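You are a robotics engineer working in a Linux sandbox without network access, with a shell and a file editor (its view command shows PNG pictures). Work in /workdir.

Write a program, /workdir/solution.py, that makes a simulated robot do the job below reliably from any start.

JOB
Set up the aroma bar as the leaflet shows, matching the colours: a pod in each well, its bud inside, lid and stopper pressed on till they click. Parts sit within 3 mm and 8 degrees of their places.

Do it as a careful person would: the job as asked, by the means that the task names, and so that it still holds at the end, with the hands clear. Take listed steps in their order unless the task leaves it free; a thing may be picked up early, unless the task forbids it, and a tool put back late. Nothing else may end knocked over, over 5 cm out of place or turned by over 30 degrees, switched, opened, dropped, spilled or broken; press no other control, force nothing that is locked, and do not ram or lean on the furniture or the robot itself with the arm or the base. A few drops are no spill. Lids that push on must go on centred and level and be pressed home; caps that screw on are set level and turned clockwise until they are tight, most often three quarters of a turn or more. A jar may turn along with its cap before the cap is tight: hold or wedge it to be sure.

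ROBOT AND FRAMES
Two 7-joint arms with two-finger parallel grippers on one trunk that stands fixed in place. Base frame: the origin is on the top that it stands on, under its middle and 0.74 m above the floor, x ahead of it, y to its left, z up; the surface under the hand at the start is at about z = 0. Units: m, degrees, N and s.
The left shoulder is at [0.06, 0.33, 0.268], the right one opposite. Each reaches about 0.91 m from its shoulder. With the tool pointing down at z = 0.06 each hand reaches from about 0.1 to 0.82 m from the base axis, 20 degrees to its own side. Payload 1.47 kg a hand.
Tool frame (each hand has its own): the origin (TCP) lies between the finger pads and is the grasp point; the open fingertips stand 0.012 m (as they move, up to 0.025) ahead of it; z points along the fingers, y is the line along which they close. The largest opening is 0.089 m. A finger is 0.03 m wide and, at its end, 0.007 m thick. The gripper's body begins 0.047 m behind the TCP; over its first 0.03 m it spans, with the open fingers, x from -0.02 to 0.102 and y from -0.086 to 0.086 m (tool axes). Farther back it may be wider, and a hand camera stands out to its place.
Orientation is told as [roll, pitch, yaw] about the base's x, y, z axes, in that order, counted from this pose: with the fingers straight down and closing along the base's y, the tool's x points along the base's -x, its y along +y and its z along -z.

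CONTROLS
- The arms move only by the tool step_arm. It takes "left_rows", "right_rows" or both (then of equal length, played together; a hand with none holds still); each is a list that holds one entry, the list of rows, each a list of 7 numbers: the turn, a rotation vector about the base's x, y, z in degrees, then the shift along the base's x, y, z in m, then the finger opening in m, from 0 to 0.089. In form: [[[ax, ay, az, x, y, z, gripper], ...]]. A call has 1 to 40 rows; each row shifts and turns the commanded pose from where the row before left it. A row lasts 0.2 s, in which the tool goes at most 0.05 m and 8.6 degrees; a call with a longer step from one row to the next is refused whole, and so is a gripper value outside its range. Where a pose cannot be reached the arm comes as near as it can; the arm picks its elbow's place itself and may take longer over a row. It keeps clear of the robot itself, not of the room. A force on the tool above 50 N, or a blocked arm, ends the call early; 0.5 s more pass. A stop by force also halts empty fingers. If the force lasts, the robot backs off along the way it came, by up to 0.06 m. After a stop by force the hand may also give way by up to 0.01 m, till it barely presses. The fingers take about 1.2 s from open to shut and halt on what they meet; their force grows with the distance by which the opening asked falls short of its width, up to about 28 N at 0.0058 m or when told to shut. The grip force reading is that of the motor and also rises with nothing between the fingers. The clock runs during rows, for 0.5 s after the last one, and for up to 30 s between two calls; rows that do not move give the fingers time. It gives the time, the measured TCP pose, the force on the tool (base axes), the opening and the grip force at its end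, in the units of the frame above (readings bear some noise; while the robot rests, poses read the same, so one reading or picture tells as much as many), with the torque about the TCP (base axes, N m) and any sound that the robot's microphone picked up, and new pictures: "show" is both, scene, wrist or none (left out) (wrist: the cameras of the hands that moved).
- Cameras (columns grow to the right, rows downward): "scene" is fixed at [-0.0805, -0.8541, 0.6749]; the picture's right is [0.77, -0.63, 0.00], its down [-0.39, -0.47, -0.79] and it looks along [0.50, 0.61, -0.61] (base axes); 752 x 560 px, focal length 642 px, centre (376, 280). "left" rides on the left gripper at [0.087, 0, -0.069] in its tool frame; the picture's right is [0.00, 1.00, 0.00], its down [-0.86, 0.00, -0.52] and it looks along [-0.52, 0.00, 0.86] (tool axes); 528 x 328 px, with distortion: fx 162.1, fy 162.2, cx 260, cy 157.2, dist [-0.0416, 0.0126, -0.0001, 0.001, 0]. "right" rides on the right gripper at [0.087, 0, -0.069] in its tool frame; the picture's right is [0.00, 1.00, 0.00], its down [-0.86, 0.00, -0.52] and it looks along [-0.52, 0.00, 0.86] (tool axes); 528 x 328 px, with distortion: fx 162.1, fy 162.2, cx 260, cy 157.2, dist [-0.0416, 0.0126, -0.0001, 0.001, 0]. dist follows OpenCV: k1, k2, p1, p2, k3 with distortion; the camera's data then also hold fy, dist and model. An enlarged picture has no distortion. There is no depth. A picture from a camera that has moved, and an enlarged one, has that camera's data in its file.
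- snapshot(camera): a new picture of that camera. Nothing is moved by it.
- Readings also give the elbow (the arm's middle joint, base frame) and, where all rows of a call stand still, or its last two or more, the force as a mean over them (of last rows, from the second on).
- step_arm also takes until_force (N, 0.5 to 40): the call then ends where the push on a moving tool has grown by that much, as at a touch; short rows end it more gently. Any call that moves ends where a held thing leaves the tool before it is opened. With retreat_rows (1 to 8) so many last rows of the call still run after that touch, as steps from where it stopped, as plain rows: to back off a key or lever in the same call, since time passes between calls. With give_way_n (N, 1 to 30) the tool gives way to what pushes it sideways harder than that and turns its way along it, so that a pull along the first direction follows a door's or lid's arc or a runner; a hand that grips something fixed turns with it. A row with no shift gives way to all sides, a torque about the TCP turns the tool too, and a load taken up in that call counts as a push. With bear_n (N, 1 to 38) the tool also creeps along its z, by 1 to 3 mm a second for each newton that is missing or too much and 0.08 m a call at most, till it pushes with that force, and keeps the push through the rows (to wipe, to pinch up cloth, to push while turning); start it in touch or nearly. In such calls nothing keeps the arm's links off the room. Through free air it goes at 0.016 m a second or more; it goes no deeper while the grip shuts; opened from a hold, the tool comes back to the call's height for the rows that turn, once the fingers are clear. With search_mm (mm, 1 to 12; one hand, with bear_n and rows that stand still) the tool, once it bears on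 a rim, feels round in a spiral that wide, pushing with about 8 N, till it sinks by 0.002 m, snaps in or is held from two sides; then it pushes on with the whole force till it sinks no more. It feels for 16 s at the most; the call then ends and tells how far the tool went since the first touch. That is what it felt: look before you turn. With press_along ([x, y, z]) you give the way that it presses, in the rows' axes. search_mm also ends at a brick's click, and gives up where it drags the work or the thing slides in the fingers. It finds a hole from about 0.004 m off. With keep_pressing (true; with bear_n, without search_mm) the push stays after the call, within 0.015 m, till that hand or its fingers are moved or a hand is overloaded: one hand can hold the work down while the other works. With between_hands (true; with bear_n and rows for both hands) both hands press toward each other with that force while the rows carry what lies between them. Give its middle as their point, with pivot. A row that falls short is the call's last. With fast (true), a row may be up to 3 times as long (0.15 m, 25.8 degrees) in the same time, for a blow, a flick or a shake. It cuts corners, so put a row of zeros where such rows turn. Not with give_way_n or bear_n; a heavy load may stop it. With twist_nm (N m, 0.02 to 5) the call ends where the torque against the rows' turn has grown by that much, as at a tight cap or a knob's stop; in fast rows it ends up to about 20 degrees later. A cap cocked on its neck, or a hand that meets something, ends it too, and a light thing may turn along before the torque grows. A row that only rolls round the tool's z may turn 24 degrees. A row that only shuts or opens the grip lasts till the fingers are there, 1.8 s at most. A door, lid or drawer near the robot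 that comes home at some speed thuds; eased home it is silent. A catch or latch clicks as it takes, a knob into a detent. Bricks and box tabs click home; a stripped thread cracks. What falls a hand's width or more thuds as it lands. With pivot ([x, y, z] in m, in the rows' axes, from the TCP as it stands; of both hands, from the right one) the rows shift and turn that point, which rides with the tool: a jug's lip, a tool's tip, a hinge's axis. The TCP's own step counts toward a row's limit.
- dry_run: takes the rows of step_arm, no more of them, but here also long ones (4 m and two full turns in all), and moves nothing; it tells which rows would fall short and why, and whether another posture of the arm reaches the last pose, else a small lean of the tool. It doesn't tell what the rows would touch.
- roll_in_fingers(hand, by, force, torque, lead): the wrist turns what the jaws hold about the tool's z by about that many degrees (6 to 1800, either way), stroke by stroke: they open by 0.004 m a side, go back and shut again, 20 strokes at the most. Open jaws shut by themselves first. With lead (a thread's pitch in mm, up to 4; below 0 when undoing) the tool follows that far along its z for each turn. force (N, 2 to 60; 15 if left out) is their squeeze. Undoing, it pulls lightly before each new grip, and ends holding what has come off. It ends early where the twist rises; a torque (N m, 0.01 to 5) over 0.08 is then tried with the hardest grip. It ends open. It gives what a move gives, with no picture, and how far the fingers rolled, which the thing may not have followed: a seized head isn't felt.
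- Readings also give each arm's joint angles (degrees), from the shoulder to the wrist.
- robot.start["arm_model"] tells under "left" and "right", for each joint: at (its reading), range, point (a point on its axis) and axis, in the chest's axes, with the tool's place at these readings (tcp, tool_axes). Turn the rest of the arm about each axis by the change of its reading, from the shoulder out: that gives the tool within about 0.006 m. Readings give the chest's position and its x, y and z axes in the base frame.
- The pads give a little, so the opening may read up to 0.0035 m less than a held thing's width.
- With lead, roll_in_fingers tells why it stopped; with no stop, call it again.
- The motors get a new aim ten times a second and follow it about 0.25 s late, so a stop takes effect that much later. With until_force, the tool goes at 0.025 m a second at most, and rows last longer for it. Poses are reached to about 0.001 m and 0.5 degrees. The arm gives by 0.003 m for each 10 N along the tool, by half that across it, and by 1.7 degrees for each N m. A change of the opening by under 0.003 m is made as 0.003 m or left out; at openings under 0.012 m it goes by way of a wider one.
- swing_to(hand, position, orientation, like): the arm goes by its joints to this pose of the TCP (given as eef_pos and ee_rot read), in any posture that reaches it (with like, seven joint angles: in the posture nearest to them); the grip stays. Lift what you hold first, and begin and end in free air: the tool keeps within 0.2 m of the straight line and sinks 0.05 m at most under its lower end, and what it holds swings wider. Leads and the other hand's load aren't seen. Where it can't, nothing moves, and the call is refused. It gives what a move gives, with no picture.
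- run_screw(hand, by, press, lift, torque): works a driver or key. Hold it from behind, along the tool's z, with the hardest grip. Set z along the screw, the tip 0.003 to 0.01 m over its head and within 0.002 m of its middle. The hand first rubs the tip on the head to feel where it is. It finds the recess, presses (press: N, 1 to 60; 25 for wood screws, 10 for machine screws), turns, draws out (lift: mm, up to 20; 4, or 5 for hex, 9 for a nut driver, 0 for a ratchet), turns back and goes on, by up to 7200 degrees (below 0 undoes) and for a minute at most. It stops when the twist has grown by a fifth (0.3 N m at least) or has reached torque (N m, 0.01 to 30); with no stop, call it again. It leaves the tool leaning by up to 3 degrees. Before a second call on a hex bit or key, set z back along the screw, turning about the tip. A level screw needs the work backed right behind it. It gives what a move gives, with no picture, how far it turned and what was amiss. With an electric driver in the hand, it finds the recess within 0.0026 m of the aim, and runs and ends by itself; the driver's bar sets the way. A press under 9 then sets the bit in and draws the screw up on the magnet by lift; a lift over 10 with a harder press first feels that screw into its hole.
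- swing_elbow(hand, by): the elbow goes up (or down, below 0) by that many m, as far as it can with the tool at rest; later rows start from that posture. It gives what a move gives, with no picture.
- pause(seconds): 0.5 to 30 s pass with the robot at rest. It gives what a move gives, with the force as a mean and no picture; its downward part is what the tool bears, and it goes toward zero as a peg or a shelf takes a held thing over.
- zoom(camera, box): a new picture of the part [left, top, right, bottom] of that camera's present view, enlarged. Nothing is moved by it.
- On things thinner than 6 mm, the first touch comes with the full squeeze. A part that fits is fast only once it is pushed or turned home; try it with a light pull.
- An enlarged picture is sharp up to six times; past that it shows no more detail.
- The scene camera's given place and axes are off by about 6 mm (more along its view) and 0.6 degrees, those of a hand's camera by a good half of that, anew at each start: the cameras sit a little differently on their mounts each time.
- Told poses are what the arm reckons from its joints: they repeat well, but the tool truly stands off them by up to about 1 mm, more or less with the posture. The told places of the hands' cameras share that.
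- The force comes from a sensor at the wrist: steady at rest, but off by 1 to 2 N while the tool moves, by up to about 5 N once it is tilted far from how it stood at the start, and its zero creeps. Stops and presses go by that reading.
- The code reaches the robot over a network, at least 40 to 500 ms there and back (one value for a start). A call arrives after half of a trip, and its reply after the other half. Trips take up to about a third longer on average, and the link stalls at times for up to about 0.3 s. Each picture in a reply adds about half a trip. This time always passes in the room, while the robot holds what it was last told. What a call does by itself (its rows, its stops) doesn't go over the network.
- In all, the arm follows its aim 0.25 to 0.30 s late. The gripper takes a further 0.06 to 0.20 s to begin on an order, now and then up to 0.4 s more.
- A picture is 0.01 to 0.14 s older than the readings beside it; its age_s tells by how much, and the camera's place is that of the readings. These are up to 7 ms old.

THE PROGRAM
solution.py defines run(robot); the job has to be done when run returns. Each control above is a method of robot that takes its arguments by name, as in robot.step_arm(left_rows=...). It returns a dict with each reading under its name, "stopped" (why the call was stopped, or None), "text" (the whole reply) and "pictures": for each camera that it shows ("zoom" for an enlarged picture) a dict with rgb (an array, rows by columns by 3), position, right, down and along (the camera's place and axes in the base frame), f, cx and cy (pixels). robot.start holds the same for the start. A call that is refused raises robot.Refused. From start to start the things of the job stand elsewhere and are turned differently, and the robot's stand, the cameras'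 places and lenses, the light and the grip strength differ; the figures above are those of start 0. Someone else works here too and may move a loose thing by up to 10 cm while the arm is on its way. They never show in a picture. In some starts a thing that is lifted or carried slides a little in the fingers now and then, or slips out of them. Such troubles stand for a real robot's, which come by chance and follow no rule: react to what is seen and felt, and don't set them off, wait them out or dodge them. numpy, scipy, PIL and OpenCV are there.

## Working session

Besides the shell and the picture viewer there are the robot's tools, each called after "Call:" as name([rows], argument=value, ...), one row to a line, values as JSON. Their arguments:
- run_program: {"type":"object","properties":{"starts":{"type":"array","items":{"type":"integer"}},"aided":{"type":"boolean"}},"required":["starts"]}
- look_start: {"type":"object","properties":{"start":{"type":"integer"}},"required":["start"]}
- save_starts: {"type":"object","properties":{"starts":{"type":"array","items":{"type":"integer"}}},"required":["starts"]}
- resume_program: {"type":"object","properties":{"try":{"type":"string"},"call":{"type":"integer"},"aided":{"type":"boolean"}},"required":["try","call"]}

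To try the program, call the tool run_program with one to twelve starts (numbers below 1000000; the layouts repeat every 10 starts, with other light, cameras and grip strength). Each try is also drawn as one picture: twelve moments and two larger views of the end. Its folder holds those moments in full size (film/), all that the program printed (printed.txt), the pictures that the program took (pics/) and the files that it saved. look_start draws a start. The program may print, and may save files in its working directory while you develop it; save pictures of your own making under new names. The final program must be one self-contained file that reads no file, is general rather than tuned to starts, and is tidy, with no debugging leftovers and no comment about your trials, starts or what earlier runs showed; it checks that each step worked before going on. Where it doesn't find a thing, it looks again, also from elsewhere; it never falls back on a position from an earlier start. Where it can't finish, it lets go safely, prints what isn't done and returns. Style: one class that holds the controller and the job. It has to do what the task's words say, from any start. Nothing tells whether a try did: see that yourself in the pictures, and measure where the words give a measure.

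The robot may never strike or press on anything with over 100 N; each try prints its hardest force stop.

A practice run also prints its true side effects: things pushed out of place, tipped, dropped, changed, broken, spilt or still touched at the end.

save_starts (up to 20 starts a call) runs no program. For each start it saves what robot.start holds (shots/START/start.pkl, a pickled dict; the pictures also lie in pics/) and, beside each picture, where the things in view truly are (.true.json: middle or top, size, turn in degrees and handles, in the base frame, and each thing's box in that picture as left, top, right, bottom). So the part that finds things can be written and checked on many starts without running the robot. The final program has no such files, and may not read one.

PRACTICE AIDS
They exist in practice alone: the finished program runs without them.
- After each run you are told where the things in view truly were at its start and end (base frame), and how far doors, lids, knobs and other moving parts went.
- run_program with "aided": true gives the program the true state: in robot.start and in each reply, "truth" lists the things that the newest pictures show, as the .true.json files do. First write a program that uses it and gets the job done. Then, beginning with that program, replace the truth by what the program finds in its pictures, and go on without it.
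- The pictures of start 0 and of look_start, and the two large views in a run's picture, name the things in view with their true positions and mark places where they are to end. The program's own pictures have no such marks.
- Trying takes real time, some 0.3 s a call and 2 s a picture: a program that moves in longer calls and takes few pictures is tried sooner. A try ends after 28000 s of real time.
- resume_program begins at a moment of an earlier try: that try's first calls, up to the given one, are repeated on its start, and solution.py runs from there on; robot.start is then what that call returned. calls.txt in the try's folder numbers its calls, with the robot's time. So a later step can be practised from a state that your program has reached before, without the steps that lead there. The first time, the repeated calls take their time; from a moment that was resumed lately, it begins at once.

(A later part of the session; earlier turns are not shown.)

```bash
cd /workdir && ls -la && wc -l core.py dbg.py mock.py T5.py
```

```text
total 900
drwxr-xr-x   7 agent agent  4096 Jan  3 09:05 .
drwxr-xr-x  22 root  root   4096 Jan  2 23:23 ..
-rw-r--r--   1 agent agent   245 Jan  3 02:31 T1.py
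-rw-r--r--   1 agent agent   475 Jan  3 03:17 T2.py
-rw-r--r--   1 agent agent  3643 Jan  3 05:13 T3.py
-rw-r--r--   1 agent agent  5020 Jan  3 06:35 T4.py
-rw-r--r--   1 agent agent  1590 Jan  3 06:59 T5.py
-rw-r--r--   1 agent agent 92909 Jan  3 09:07 core.py
-rw-r--r--   1 agent agent 72143 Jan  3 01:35 core_v1.py
-rw-r--r--   1 agent agent 77121 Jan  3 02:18 core_v2.py
-rw-r--r--   1 agent agent 82296 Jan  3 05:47 core_v3.py
-rw-r--r--   1 agent agent 85692 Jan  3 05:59 core_v4.py
-rw-r--r--   1 agent agent 83828 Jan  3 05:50 core_v4a.py
-rw-r--r--   1 agent agent 86805 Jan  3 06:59 core_v5.py
-rw-r--r--   1 agent agent  6541 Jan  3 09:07 dbg.py
-rw-r--r--   1 agent agent   872 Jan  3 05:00 drops.py
-rw-r--r--   1 agent agent 18791 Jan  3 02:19 e1.py
-rw-r--r--   1 agent agent   611 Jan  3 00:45 ed.py
-rw-r--r--   1 agent agent   839 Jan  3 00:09 geo.py
-rw-r--r--   1 agent agent  2822 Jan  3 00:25 kin.py
-rw-r--r--   1 agent agent  2936 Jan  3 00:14 lib0.py
-rw-r--r--   1 agent agent     0 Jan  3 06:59 log.txt
-rw-r--r--   1 agent agent  1125 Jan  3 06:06 m1.txt
-rw-r--r--   1 agent agent  3056 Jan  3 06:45 m2.txt
-rw-r--r--   1 agent agent  7408 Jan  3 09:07 mock.py
-rw-r--r--   1 agent agent   634 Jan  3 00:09 mont.py
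-rw-r--r--   1 agent agent  2933 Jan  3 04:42 off.py
drwxr-xr-x   2 agent agent  4096 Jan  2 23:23 pics
-rw-r--r--   1 agent agent   759 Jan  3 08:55 raw.py
drwxr-xr-x 101 agent agent  4096 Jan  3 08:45 runs
-rw-r--r--   1 agent agent  2021 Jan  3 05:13 selfc.py
drwxr-xr-x  62 agent agent  4096 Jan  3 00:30 shots
-rw-r--r--   1 agent agent   533 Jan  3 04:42 slides.py
-rw-r--r--   1 agent agent 92869 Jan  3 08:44 solution.py
drwxr-xr-x   3 agent agent  4096 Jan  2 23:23 start0
-rw-r--r--   1 agent agent  1009 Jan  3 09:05 t1.py
-rw-r--r--   1 agent agent  1018 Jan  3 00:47 t2.py
-rw-r--r--   1 agent agent   578 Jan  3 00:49 t3.py
-rw-r--r--   1 agent agent  1168 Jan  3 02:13 t4.py
-rw-r--r--   1 agent agent   893 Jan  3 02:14 t5.py
-rw-r--r--   1 agent agent  1615 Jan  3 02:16 t6.py
-rw-r--r--   1 agent agent  1797 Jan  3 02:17 t7.py
-rw-r--r--   1 agent agent  1047 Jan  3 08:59 t_cal.py
-rw-r--r--   1 agent agent   744 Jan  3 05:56 t_ck.py
-rw-r--r--   1 agent agent   835 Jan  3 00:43 t_crop.py
-rw-r--r--   1 agent agent  1027 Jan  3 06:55 t_dbg.py
-rw-r--r--   1 agent agent  1084 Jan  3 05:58 t_fp.py
-rw-r--r--   1 agent agent  1071 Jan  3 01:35 t_loc.py
-rw-r--r--   1 agent agent  2875 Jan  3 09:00 t_pod.py
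-rw-r--r--   1 agent agent   635 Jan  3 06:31 t_rel.py
-rw-r--r--   1 agent agent  1749 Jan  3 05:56 t_seat.py
-rw-r--r--   1 agent agent  1309 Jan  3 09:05 t_st.py
-rw-r--r--   1 agent agent  1653 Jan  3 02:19 t_sv.py
-rw-r--r--   1 agent agent  1335 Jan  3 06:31 t_tp.py
-rw-r--r--   1 agent agent  1717 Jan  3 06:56 t_vp.py
-rw-r--r--   1 agent agent  1497 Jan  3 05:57 t_w.py
-rw-r--r--   1 agent agent   793 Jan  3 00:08 tr.py
drwxr-xr-x   2 agent agent  4096 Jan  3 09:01 v
  1635 core.py
   119 dbg.py
   133 mock.py
    27 T5.py
  1914 total
```

```bash
cd /workdir && sed -n 1,520p core.py
```

```text
"""Sets up the aroma bar: pods into the wells, then buds, lids and stoppers, colour by colour.

Everything is found in the hand cameras' pictures. Each part is looked at, moved and looked at
again until it is seen in its place; lids and stoppers must also have been heard to click.
Units: m, degrees, N. A part's pose is its middle and its axis of symmetry.
"""
import re
from contextlib import suppress
from itertools import combinations, product
from types import SimpleNamespace as Record

import cv2
import numpy as np
from scipy.ndimage import gaussian_filter
from scipy.spatial.transform import Rotation

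HANDS = {"left": 1, "right": -1}
UP = np.array([0.0, 0.0, 1.0])
TOOL_DOWN = np.diag([-1.0, 1.0, -1.0])
YAWS = np.arange(0.0, 360.0, 15.0)
FULL_OPENING = 0.089
FINGER_HALF_WIDTH, FINGER_THICKNESS = 0.015, 0.007
HIGH = 0.38
JOINT_SPREAD = np.array([20] * 6 + [50])  # how far postures may differ and still count as alike
TABLE = np.array([(0.4, 0.0), (0.5, 0.7)])  # middle and half sizes of the area that is searched
# Poses for waiting and for looking the table over: bearing from the shoulder, reach and pitch.
PARKED = (70, 0.42, 0)
LOOKOUTS = ((-80, 0.36, 0), (-50, 0.46, 0), (-22, 0.32, 0), (-12, 0.56, 10), (15, 0.52, 5), (32, 0.32, 0), PARKED)

# The plinth: where each colour's well lies along it, and the heights of its top and of a pod's rim.
WELLS = {"green": -0.095, "orange": 0.0, "violet": 0.095}
WELL_Y, LABEL_Y, LABEL_HALF = 0.012, -0.040, (0.036, 0.012)
PLINTH_TOP, POD_RIM = 0.028, 0.066
BUD_ROOM = 0.0595  # a bud that is seen to reach higher would be squashed by the lid
BUD_GRIP, BUD_FORCE = 0.021, 0.35  # the opening that holds a whole bud without denting it, and the least force of that

# Half sizes of the flat things; the leaflet's half width, the length of its face and its lean.
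SLABS = {"plinth": (0.150, 0.058, 0.014), "block": (0.070, 0.025, 0.008), "dish": (0.100, 0.040, 0.0055)}
DISH_FLOOR = 0.004
LEAFLET_HALF, LEAFLET_FACE, LEAFLET_LEAN = 0.21, 0.297, 27.0

# The parts, in the leaflet's order. outline: (radius, height) profiles of the coloured pieces;
# wall: the stretch of the axis where the pads can hold; tilt and seat: the axis's angle from the
# vertical and the middle's height when in place; reach: how far the fingertips may then stand
# below the middle; proud: the most that it stands above its seat once it has found its way in.
KINDS = {
    "pod": Record(radius=0.028, half=0.024, wall=(-0.022, 0.016), tilt=0, seat=0.042, reach=0.008, proud=0.0085,
                  outline=[[(0.0265, -0.024), (0.028, -0.0225), (0.028, -0.009)]]),
    "bud": Record(radius=0.010, half=0.018, wall=(-0.010, 0.010), tilt=90, seat=0.043, reach=0.007, proud=0.003,
                  outline=[[(0.003, -0.018), (0.008, -0.011), (0.008, 0.011), (0.003, 0.018)]]),
    "lid": Record(radius=0.029, half=0.007, wall=(-0.007, 0.0055), tilt=0, seat=0.067, reach=0.005, proud=0.004,
                  outline=[[(0.029, -0.007), (0.029, 0.0055), (0.0275, 0.007)]]),
    "stopper": Record(radius=0.010, half=0.0105, wall=(-0.0035, 0.0085), tilt=0, seat=0.0775, reach=0.003, proud=0.004,
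                      outline=[[(0.010, -0.0035), (0.010, 0.0085), (0.008, 0.0105)],
                               [(0.0045, -0.0105), (0.0055, -0.009), (0.0055, -0.0035)]]),
}
POD_GLASS, POD_BORE = [(0.028, -0.009), (0.028, 0.017), (0.026, 0.024)], 0.0225
# From the middle of a pod in its well: the well's floor, and what shows of the pod's coloured foot.
WELL_FLOOR, SUNK_FOOT = [(0.027, -0.022)], [(0.0285, -0.0145), (0.028, -0.009)]
LID_WINDOW, LID_UNDERSIDE = 0.0205, -0.001
CLICKING = ("lid", "stopper")
LOOK_ALIKES = {"pod": "lid", "lid": "pod", "bud": "stopper", "stopper": "bud"}

# Hue, its half width and the weight of the saturation for each colour layer of a picture.
HUES = {"green": (98, 28, 0.9), "orange": (12, 17, 0.8), "violet": (268, 36, 1.0), "wood": (37, 11, 0.8),
        "green bud": (84, 24, 0.9), "orange bud": (27, 9, 0.7), "violet bud": (278, 34, 1.0)}
# How far to each side of an expected outline its edge is sought, round by round.
SPANS = (0.006, 0.004, 0.002, 0.0015)


class AromaBar:
    """The controller and the job."""

    def __init__(self, robot):
        self.robot = robot
        self.troubles = (RuntimeError, robot.Refused)
        self.state = dict(robot.start)
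        self.arms, self.lenses = {}, {}
        for hand in HANDS:
            arm = {key: np.array(value, float) for key, value in robot.start["arm_model"][hand].items()}
            for key in ("point", "tcp"):
                arm[key] = arm[key] + robot.start["chest position"]
            self.arms[hand] = Record(**arm)
            picture = robot.start["pictures"][hand]
            tcp, frame = self.tool_pose(hand)
            self.lenses[hand] = Record(
                place=frame.T @ (picture["position"] - tcp), axes=frame.T @ self.picture_axes(picture),
                f=picture["f"], middle=np.array([picture["cx"], picture["cy"]]),
                size=np.array(picture["rgb"].shape[1::-1]), radial=picture.get("dist", (0, 0))[:2])
        self.parked = {hand: self.parked_solids(hand) for hand in HANDS}
        self.mount_error = {hand: np.zeros(6) for hand in HANDS}
        self.gains = {hand: np.ones(3, np.float32) for hand in HANDS}
        self.calibrated = set()
        self.aim = {hand: self.tool_pose(hand)[0] for hand in HANDS}
        self.opening = {hand: FULL_OPENING for hand in HANDS}
        self.hand = None
        self.held = None
        self.clicked = False
        self.shunned = {hand: [] for hand in HANDS}
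        self.trail = {hand: [] for hand in HANDS}
        self.flats = {}
        self.clutter = []
        self.table = None
        self.labels = {colour: Record(kind="label", colour=colour, layer=colour) for colour in WELLS}
        self.wells = {colour: Record(kind="well", colour=colour, layer=colour, shape=Record(outline=[WELL_FLOOR]))
                      for colour in WELLS}
        self.parts = [Record(kind=kind, colour=colour, shape=shape, name=f"{colour} {kind}",
                             layer=f"{colour} bud" if kind == "bud" else colour,
                             pose=None, leads=[], missed_at=[], handled=False, placed=False)
                      for kind, shape in KINDS.items() for colour in WELLS]

    # ---------------------------------------------------------------- geometry

    @staticmethod
    def turn(axis, degrees):
        """Rotation matrix (or a stack of them) about a unit axis."""
        return Rotation.from_rotvec(np.multiply.outer(np.radians(degrees), axis)).as_matrix()

    @staticmethod
    def unit(vector):
        return vector / np.maximum(np.linalg.norm(vector, axis=-1, keepdims=True), 1e-12)

    @staticmethod
    def apart(one, other):
        """Distance between two points, as seen from above."""
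        return np.hypot(*(one[:2] - other[:2]))

    @staticmethod
    def tilt_of(axis):
        return np.degrees(np.arccos(np.clip(axis[..., 2], -1, 1)))

    @staticmethod
    def heading_of(vector):
        return np.degrees(np.arctan2(vector[..., 1], vector[..., 0]))

    @staticmethod
    def tip_length(opening):
        """How far the fingertips stand ahead of the TCP; the linkage swings them along an arc."""
        return np.sqrt(0.0547 ** 2 - (0.035 - (FULL_OPENING - opening) / 2) ** 2) - 0.030

    @staticmethod
    def rings(profile, count=40):
        """Points of the circles (radius, height) about the z axis."""
        angle = np.linspace(0, 2 * np.pi, count, endpoint=False)
        return np.vstack([np.c_[r * np.cos(angle), r * np.sin(angle), np.full(count, z)] for r, z in profile])

    def axis_of(self, heading, tilt):
        return self.turn(UP, heading) @ self.turn([0, 1, 0], tilt) @ UP

    def frame_of(self, axis):
        """A frame whose z is this axis and whose y is level."""
        return self.turn(UP, self.heading_of(axis)) @ self.turn([0, 1, 0], self.tilt_of(axis))

    def tool_frame(self, yaw, pitch=0.0):
        """The tool pointing down, pitched about its closing line (above 0 lifts the camera)."""
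        return self.turn(UP, yaw) @ TOOL_DOWN @ self.turn([0, 1, 0], pitch)

    def rest_height(self, part, axis):
        """Height of a part's middle over what it lies on."""
        shape = part.shape
        if part.kind in CLICKING:
            profile = sum(shape.outline, [])
        else:
            profile = [(shape.radius, -shape.half), (shape.radius, shape.half)]
        return max(r * np.hypot(*axis[:2]) - z * axis[2] for r, z in profile)

    def on_flat(self, name, local):
        """A point given in the frame of the plinth, dish, block or leaflet, in the base frame."""
        x, y, yaw = self.flats[name]
        return self.turn(UP, yaw) @ np.asarray(local, float) + [x, y, 0]

    def in_flat(self, name, point):
        x, y, yaw = self.flats[name]
        return (point - [x, y, 0]) @ self.turn(UP, yaw)

    def is_at_plinth(self, point):
        return (np.abs(self.in_flat("plinth", point)) < SLABS["plinth"])[:2].all()

    def seat_of(self, part):
        """The pose that a part is to end in."""
        centre = self.on_flat("plinth", [WELLS[part.colour], WELL_Y, part.shape.seat])
        return Record(centre=centre, axis=self.axis_of(self.flats["plinth"][2], part.shape.tilt))

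    def sibling(self, part, kind):
        """The part of this kind that has the same colour."""
        return next(other for other in self.parts if (other.kind, other.colour) == (kind, part.colour))

    # ---------------------------------------------------------------- the arms and the room

    def chain(self, hand, joints):
        """Points and axes of the joints, TCP and tool frame for each row of joint angles."""
        arm = self.arms[hand]
        frame, shift = np.tile(np.eye(3), (len(joints), 1, 1)), np.zeros((len(joints), 3))
        points, axes = [], []
        for point, axis, angles in zip(arm.point, arm.axis, (joints - arm.at).T):
            points.append(frame @ point + shift)
            axes.append(frame @ axis)
            frame = frame @ self.turn(axis, angles)
            shift = points[-1] - frame @ point
        return np.stack(points, 1), np.stack(axes, 1), frame @ arm.tcp + shift, frame @ arm.tool_axes.T

    def postures(self, hand, tcps, frames):
        """Elbow-up joint angles for tool poses, and how awkward each is (infinite: out of reach)."""
        arm = self.arms[hand]
        joints = np.tile([0.0, 0.0, 0.0, 115.0, 0.0, 65.0, 0.0], (len(tcps), 1))
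        joints[:, 0] = self.heading_of(tcps - 0.25 * frames[:, :, 2] - arm.point[0]) * arm.axis[0, 2]
        free = [0, 1, 3, 4, 5]
        for _ in range(16):
            points, axes, tcp, frame = self.chain(hand, joints)
            along = frame[:, :, 2]
            slopes = np.concatenate([np.cross(axes, tcp[:, None] - points),
                                     0.3 * np.cross(axes, along[:, None])], 2)[:, free]
            miss = np.concatenate([tcps - tcp, 0.3 * (frames[:, :, 2] - along)], 1)
            if np.abs(miss).max() < 1e-4:
                break
            step = np.linalg.solve(slopes @ slopes.transpose(0, 2, 1) + 1e-4 * np.eye(5),
                                   slopes @ miss[..., None])[..., 0]
            joints[:, free] += np.degrees(step / np.maximum(1, np.abs(step).max(1, keepdims=True) / 0.35))
        now, wanted = frame[:, :, 0], frames[:, :, 0]
        joints[:, 6] = np.degrees(np.arctan2((np.cross(now, wanted) * axes[:, 6]).sum(1), (now * wanted).sum(1)))
        room = np.minimum(joints - arm.range[:, 0], arm.range[:, 1] - joints).min(1) - 3
        room = np.minimum(room, np.minimum(joints[:, 3] - 45, joints[:, 5] - 12))
        reached = (np.linalg.norm(miss, axis=1) < 0.001) & (room > 0)
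        return joints, np.where(reached, np.maximum(0, 1 - room / 10), np.inf)

    def arm_balls(self, hand, joints):
        """Balls (middles, radii) that cover the links from the shoulder to the wrist."""
        points, axes, _, _ = self.chain(hand, joints)
        shoulder, elbow, wrist = points[:, 1], points[:, 3], points[:, 5]
        upper = self.unit(points[:, 2] - shoulder)
        fore = axes[:, 4] * np.sign(((elbow - wrist) * axes[:, 4]).sum(1, keepdims=True))
        middles = [shoulder + 0.07 * axes[:, 1] + s * upper for s in (0.0, 0.06, 0.12)]
        middles += [shoulder + s * upper for s in (0.14, 0.21, 0.28)]
        middles += [elbow + s * axes[:, 3] for s in (-0.06, 0.0, 0.06)]
        middles += [wrist + s * axes[:, 5] + t * fore for s in (-0.055, 0.0, 0.055) for t in (0.0, 0.07)]
        middles += [wrist + s * fore for s in (0.14, 0.21)]
        return np.stack(middles, 1), np.array([0.055] * 9 + [0.048] * 8)

    def hand_balls(self, opening):
        """Balls (x, y, z, radius) in the tool frame that cover the fingers, gripper and camera."""
        tip, pad = self.tip_length(opening), opening / 2
        side = [(x, pad + 0.0035, tip - 0.0045, 0.005) for x in (-0.011, -0.004, 0.004, 0.011)]
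        side += [(x, pad + 0.0035, tip - back, 0.005) for x in (-0.011, 0.011) for back in (0.012, 0.021, 0.03)]
        side += [(0, pad + 0.006, tip - back, 0.009) for back in (0.018, 0.03)]
        side += [(x, pad + 0.007, tip - 0.045, 0.011) for x in (-0.008, 0.008)]
        side += [(0, pad + 0.022, tip - 0.06, 0.016), (0, pad + 0.032, tip - 0.075, 0.016),
                 (0, 0.028, -0.07, 0.03), (0, 0.018, -0.1, 0.04)]
        body = [(0, 0, z, 0.05) for z in (-0.14, -0.18, -0.22, -0.255)]
        body += [(0, 0, -0.07, 0.03), (-0.043, 0, -0.105, 0.028), (0.06, 0, -0.105, 0.02), (0.094, 0, -0.08, 0.029)]
        return np.array(side + [(x, -y, z, r) for x, y, z, r in side] + body)

    def part_balls(self, part, pose):
        """Balls (x, y, z, radius) that cover a part."""
        radius, half = part.shape.radius - 0.005, part.shape.half - 0.005
        middles = self.rings([(radius, -half), (radius, half)], 10) @ self.frame_of(pose.axis).T + pose.centre
        return np.c_[middles, np.full(len(middles), 0.007)]

    def known_poses(self, without=None):
        """Each part that has been seen, with its pose."""
        return [(part, self.seat_of(part) if part.placed else part.pose)
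                for part in self.parts if part.pose and part is not without]

    def solids(self, without=None):
        """The things on the table as (middle, frame, half sizes); two half sizes mean a cylinder."""
        found = [(np.append(spot, 0.024), np.eye(3), (0.036, 0.024)) for spot in self.clutter]
        for name, (_, _, yaw) in self.flats.items():
            frame = self.turn(UP, yaw)
            if name == "leaflet":
                lean = self.turn([1, 0, 0], 90 - LEAFLET_LEAN)
                middle = self.on_flat(name, lean @ [0, LEAFLET_FACE / 2, -0.05])
                found.append((middle, frame @ lean, (LEAFLET_HALF + 0.005, LEAFLET_FACE / 2 + 0.01, 0.055)))
            elif name == "dish":
                x, y, z = SLABS[name]
                found.append((self.on_flat(name, [0, 0, 0]), frame, (x, y, DISH_FLOOR)))
                for side in (-1, 1):
                    found.append((self.on_flat(name, [side * (x - 0.003), 0, z]), frame, (0.003, y, z)))
                    found.append((self.on_flat(name, [0, side * (y - 0.003), z]), frame, (x, 0.003, z)))
            else:
                found.append((self.on_flat(name, [0, 0, SLABS[name][2]]), frame, SLABS[name]))
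        return found + [(pose.centre, self.frame_of(pose.axis), (part.shape.radius, part.shape.half))
                        for part, pose in self.known_poses(without)]

    def robot_solids(self):
        """The trunk's foot, plate and mast, and the arms' columns."""
        level, mast = np.eye(3), self.turn([0, 1, 0], -15)
        found = [(np.array([-0.005, 0, 0.04]), level, (0.055, 0.04)),
                 (np.array([-0.02, 0, 0.088]), level, (0.095, 0.028, 0.011)),
                 (0.1 * UP + 0.4 * mast[:, 2], mast, (0.025, 0.4))]
        for arm in self.arms.values():
            x, y, _ = arm.point[0]
            found += [(np.array([x, y, 0.16]), level, (0.055, 0.16)), (np.array([x, y, 0]), level, (0.066, 0.012))]
        return found

    def parked_solids(self, hand):
        """The room that an arm needs while it is parked, with a margin."""
        tcp, frame = self.outward_pose(hand, *PARKED)
        middles, radii = self.arm_balls(hand, self.postures(hand, tcp[None], frame[None])[0])
        found = [(middle, np.eye(3), (radius, 0.8 * radius)) for middle, radius in zip(middles[0], radii + 0.04)]
        return found + [(self.arms[hand].point[0] * [1, 1, 0.5], np.eye(3), (0.1, 0.18))]

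    @staticmethod
    def distance(points, solids):
        """Distance from each point to the nearest solid, below 0 inside it."""
        nearest = np.full(points.shape[:-1], np.inf)
        for middle, frame, half in solids:
            local = np.abs((points - middle) @ frame)
            if len(half) == 2:
                local = np.stack([np.hypot(local[..., 0], local[..., 1]), local[..., 2]], -1)
            over = local - half
            nearest = np.minimum(nearest, np.linalg.norm(np.maximum(over, 0), axis=-1) + np.minimum(over.max(-1), 0))
        return nearest

    def clearance(self, hand, joints, tcps, frames, balls, without=None):
        """The least gap between the arm, with these balls at its tool, and everything else.

        The robot keeps well away from itself, so its own parts count with a margin.
        """
        things = self.solids(without) + next(self.parked[other] for other in HANDS if other != hand)
        tool, sizes = tcps[:, None] + balls[:, :3] @ frames.transpose(0, 2, 1), balls[:, 3]
        body = sizes > 0.012
        links, radii = self.arm_balls(hand, joints)
        to_shoulder = np.linalg.norm(tool[:, :, None] - links[:, None, :6], axis=3) - radii[:6]
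        return np.concatenate([self.distance(tool, things) - sizes,
                               self.distance(tool, self.robot_solids()) - sizes - 0.015 * body,
                               to_shoulder.min(2) - sizes - 0.035,
                               (tool[..., 2] - sizes)[:, sizes > 0.01],
                               self.distance(links, things + self.robot_solids()[:3]) - radii,
                               links[..., 2] - radii], 1).min(1)

    def best_choice(self, hand, stages, start=None, extra=0.0):
        """The cheapest of several ways to pass through some stages, or None.

        A stage is (TCPs, tool frames, opening, the part that may be touched), one pose a choice.
        """
        cost = np.zeros(len(stages[0][0])) + extra
        if start is None:
            start = self.joints(hand)
            cost += 0.0 if hand == self.hand else 0.6
        for tcps, frames, opening, without in stages:
            joints, strain = self.postures(hand, tcps, frames)
            gap = self.clearance(hand, joints, tcps, frames, self.hand_balls(opening), without)
            cost += strain + np.where(gap > 0, 2 * np.maximum(0, 1 - gap / 0.015), np.inf)
            cost += np.abs(joints - start).max(1) / 240
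            for posture in self.shunned[hand]:
                cost += 2 * np.exp(-(np.abs((joints - posture) / JOINT_SPREAD).max(1)) ** 2)
            start = joints
            if not np.isfinite(cost).any():
                return None
        best = int(np.argmin(cost))
        return Record(hand=hand, index=best, cost=cost[best], joints=joints[best],
                      poses=[(tcps[best], frames[best]) for tcps, frames, _, _ in stages])

    @staticmethod
    def cheapest(choices):
        return min(filter(None, choices), key=lambda choice: choice.cost, default=None)

    def safe_height(self):
        """The height above which fingers and loads pass over all but the leaflet."""
        tops = [part.shape.seat + part.shape.half for part in self.parts if part.placed]
        return max(tops + [0.05]) + 0.012

    # ---------------------------------------------------------------- moving

    def tool_pose(self, hand):
        turned = Rotation.from_euler("xyz", self.state[f"{hand}_ee_rot"], degrees=True).as_matrix()
        return np.array(self.state[f"{hand}_eef_pos"]), turned @ TOOL_DOWN

    def joints(self, hand):
        return np.array(self.state[f"{hand}_joint angles"])

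    def reading(self, name):
        return np.array(self.state[f"{self.hand}_{name}"])

    def take_reply(self, reply, target):
        """Keeps a move's readings, raises if the load is lost, and tells why the move ended early."""
        self.state.update(reply)
        for sound in re.findall("snap|click|pop", str(reply.get("heard"))):
            self.clicked = sound != "pop"
        ended = reply["stopped"] or ("out of reach" if "out of reach" in reply["text"] else "")
        self.aim[self.hand] = self.reading("eef_pos") if ended else np.array(target, float)
        if self.held and not self.holds(self.held.part):
            part, self.held = self.held.part, None
            part.pose = Record(centre=np.append(self.reading("eef_pos")[:2], part.shape.half), axis=UP)
            raise RuntimeError("it slipped out of the fingers")
        return ended

    def holds(self, part):
        """Whether a part is between the fingers; the light grip on a bud may have to be seen instead of felt."""
        if part.kind != "bud":
            return self.reading("width") > self.opening[self.hand] + 0.003
        if self.reading("grip_force") > BUD_FORCE:
            return True
        tcp, frame = self.tool_pose(self.hand)
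        gap = tcp + self.rings([(0.003, self.tip_length(BUD_GRIP) - 0.002)], 12) @ frame.T
        return np.nanmean(self.sample(self.look(gap.mean(0), 0.03), part.layer, gap)) > 0.12

    def set_opening(self, opening):
        self.opening[self.hand] = opening = float(np.clip(opening, 0, FULL_OPENING))
        reply = self.robot.step_arm(**{f"{self.hand}_rows": [[[0, 0, 0, 0, 0, 0, opening]]]})
        self.take_reply(reply, self.aim[self.hand])

    def shift(self, target, stride=0.02, **stops):
        """Moves the tool straight to a point and tells why it ended early, if it did."""
        for _ in range(3):
            way = target - self.aim[self.hand]
            count = int(np.clip(np.ceil(np.linalg.norm(way) / stride), 1, 40))
            rows = [[0, 0, 0, *(way / count).tolist(), self.opening[self.hand]]] * count
            ended = self.take_reply(self.robot.step_arm(**{f"{self.hand}_rows": [rows]}, **stops), target)
            if "left the tool" not in ended:
                break
        return ended

    def glide(self, tcp, joints):
        """Plays a joint swing as rows, which may pass closer to the robot itself than a swing may."""
        _, _, tcps, frames = self.chain(self.hand, np.linspace(self.joints(self.hand), joints, 41))
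        turns = Rotation.from_matrix(frames[1:] @ frames[:-1].transpose(0, 2, 1)).as_rotvec(degrees=True)
        shifts = np.diff(tcps + np.linspace(self.aim[self.hand] - tcps[0], tcp - tcps[-1], 41), axis=0)
        rows = np.c_[turns, shifts, np.full(40, self.opening[self.hand])]
        return self.robot.step_arm(**{f"{self.hand}_rows": [rows.tolist()]}, until_force=15)

    def swing(self, tcp, frame, joints):
        orientation = Rotation.from_matrix(frame @ TOOL_DOWN).as_euler("xyz", degrees=True)
        for _ in range(3):
            try:
                reply = self.robot.swing_to(hand=self.hand, position=tcp.tolist(),
                                            orientation=orientation.tolist(), like=joints.tolist())
            except self.robot.Refused:
                reply = self.glide(tcp, joints)
            ended = self.take_reply(reply, tcp)
            if "left the tool" not in ended:
                break
        if ended:
            raise RuntimeError(f"the arm was stopped on its way ({ended})")
        self.trail[self.hand].append((tcp, frame, joints))

    def load_balls(self):
        """The balls of the hand as it is now, with what it holds."""
        balls = self.hand_balls(max(self.opening[self.hand], float(self.reading("width"))))
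        return np.vstack([balls, self.part_balls(self.held.part, self.held)]) if self.held else balls

    def lifted(self, tcps, frames, balls, least=0.0):
        """The TCPs raised until all the balls are at a safe height, and by at least so much."""
        lowest = (tcps[..., 2:] + frames[..., 2, :] @ balls[:, :3].T - balls[:, 3]).min(-1)
        return tcps + np.multiply.outer(np.maximum(self.safe_height() - lowest, least), UP)

    def rise(self, least=0.0):
        tcp, frame = self.aim[self.hand], self.tool_pose(self.hand)[1]
        target = self.lifted(tcp, frame, self.load_balls(), least)
        if target[2] > tcp[2] + 0.002:
            self.shift(target)

    def leg(self, start, end):
        """Short joint swings, at an even climb, from one (TCP, frame, joints) to another; None if blocked."""
        count = int(np.ceil(max(np.linalg.norm(end[0] - start[0]) / 0.3, abs(end[2][0] - start[2][0]) / 60, 1)))
        stops = [end]
        if count > 1:
            _, _, tcps, frames = self.chain(self.hand, np.linspace(start[2], end[2], count + 1)[1:-1])
            tcps[:, 2] = np.linspace(start[0][2], end[0][2], count + 1)[1:-1]
            joints, strain = self.postures(self.hand, tcps, frames)
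            if not np.isfinite(strain).all():
                return None
            stops = list(zip(tcps, frames, joints)) + stops
        corners = [start[2]] + [stop[2] for stop in stops]
        path = np.vstack([np.linspace(a, b, int(np.abs(b - a).max() / 2.5) + 3) for a, b in zip(corners, corners[1:])])
        _, _, tcps, frames = self.chain(self.hand, path)
        balls = self.load_balls()
        gap = self.clearance(self.hand, path, tcps, frames, balls, self.held and self.held.part)
        too_low = (self.lifted(tcps, frames, balls) - tcps)[:, 2]
        clear = gap.min() > min(0.008, gap[0] - 0.003, max(gap[-1], 0) - 0.003)
        return stops if clear and too_low.max() < max(too_low[0], too_low[-1]) + 0.008 else None

    def detours(self, tcp, frame):
        """Free poses (TCP, frame, joints) above a pose, at other reaches and toward the front, to go round things."""
        foot = self.arms[self.hand].point[0] * [1, 1, 0]
        outward = self.unit((tcp - foot) * [1, 1, 0])
        level = self.tool_frame(self.heading_of(frame[:, 1]) - 90)
        poses = []
        for swung, reach in product((0, 20, 50), (self.apart(tcp, foot), 0.225, 0.3, 0.42, 0.6)):
            turned = self.turn(UP, -swung * np.sign(outward[1]))
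            for height, held in ((tcp[2] + 0.005, frame), (tcp[2] + 0.05, frame), (0.2, level), (HIGH, level)):
                poses.append((foot + turned @ outward * reach + height * UP, turned @ held))
        tcps, frames = map(np.array, zip(*poses))
        joints, strain = self.postures(self.hand, tcps, frames)
        gap = self.clearance(self.hand, joints, tcps, frames, self.load_balls(), self.held and self.held.part)
        return [pose for pose, free in zip(zip(tcps, frames, joints), np.isfinite(strain) & (gap > 0.005)) if free]

    def route(self, start, end):
        """The stops of the shortest clear way from one (TCP, frame, joints) to another."""
        if direct := self.leg(start, end):
            return direct
        nodes = [start, end] + self.detours(*start[:2]) + self.detours(*end[:2]) + self.trail[self.hand][-12:]
        tcps = np.array([node[0] for node in nodes]) * [1, 1, 2]
        lengths = 0.05 + np.linalg.norm(tcps - tcps[:, None], axis=2)
        ways, untried = {0: []}, np.full(lengths.shape, np.inf)
        untried[0, 2:] = lengths[0, 2:]
        while 1 not in ways and np.isfinite(untried).any():
            before, index = np.unravel_index(np.argmin(untried + lengths[1]), untried.shape)
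            if stops := self.leg(nodes[before], nodes[index]):
                ways[index] = ways[before] + stops
                untried[index] = untried[before, index] + lengths[index]
                untried[:, list(ways)] = np.inf
            untried[before, index] = np.inf
        if 1 not in ways:
            raise RuntimeError("there is no clear way for the arm")
        return ways[1]

    def travel(self, tcp, frame):
        """Takes the working hand to a pose in free air; a pose that it fails to get to is shunned from then on."""
        self.rise()
        end = (tcp, frame, self.postures(self.hand, tcp[None], frame[None])[0][0])
        try:
            for stop in self.route((*self.tool_pose(self.hand), self.joints(self.hand)), end):
                self.swing(*stop)
        except self.troubles:
            self.shunned[self.hand].append(end[2])
            raise

    def outward_pose(self, hand, bearing, reach, pitch):
        """A high pose of a hand, camera outward; bearings count toward the arm's own side."""
        bearing *= HANDS[hand]
```

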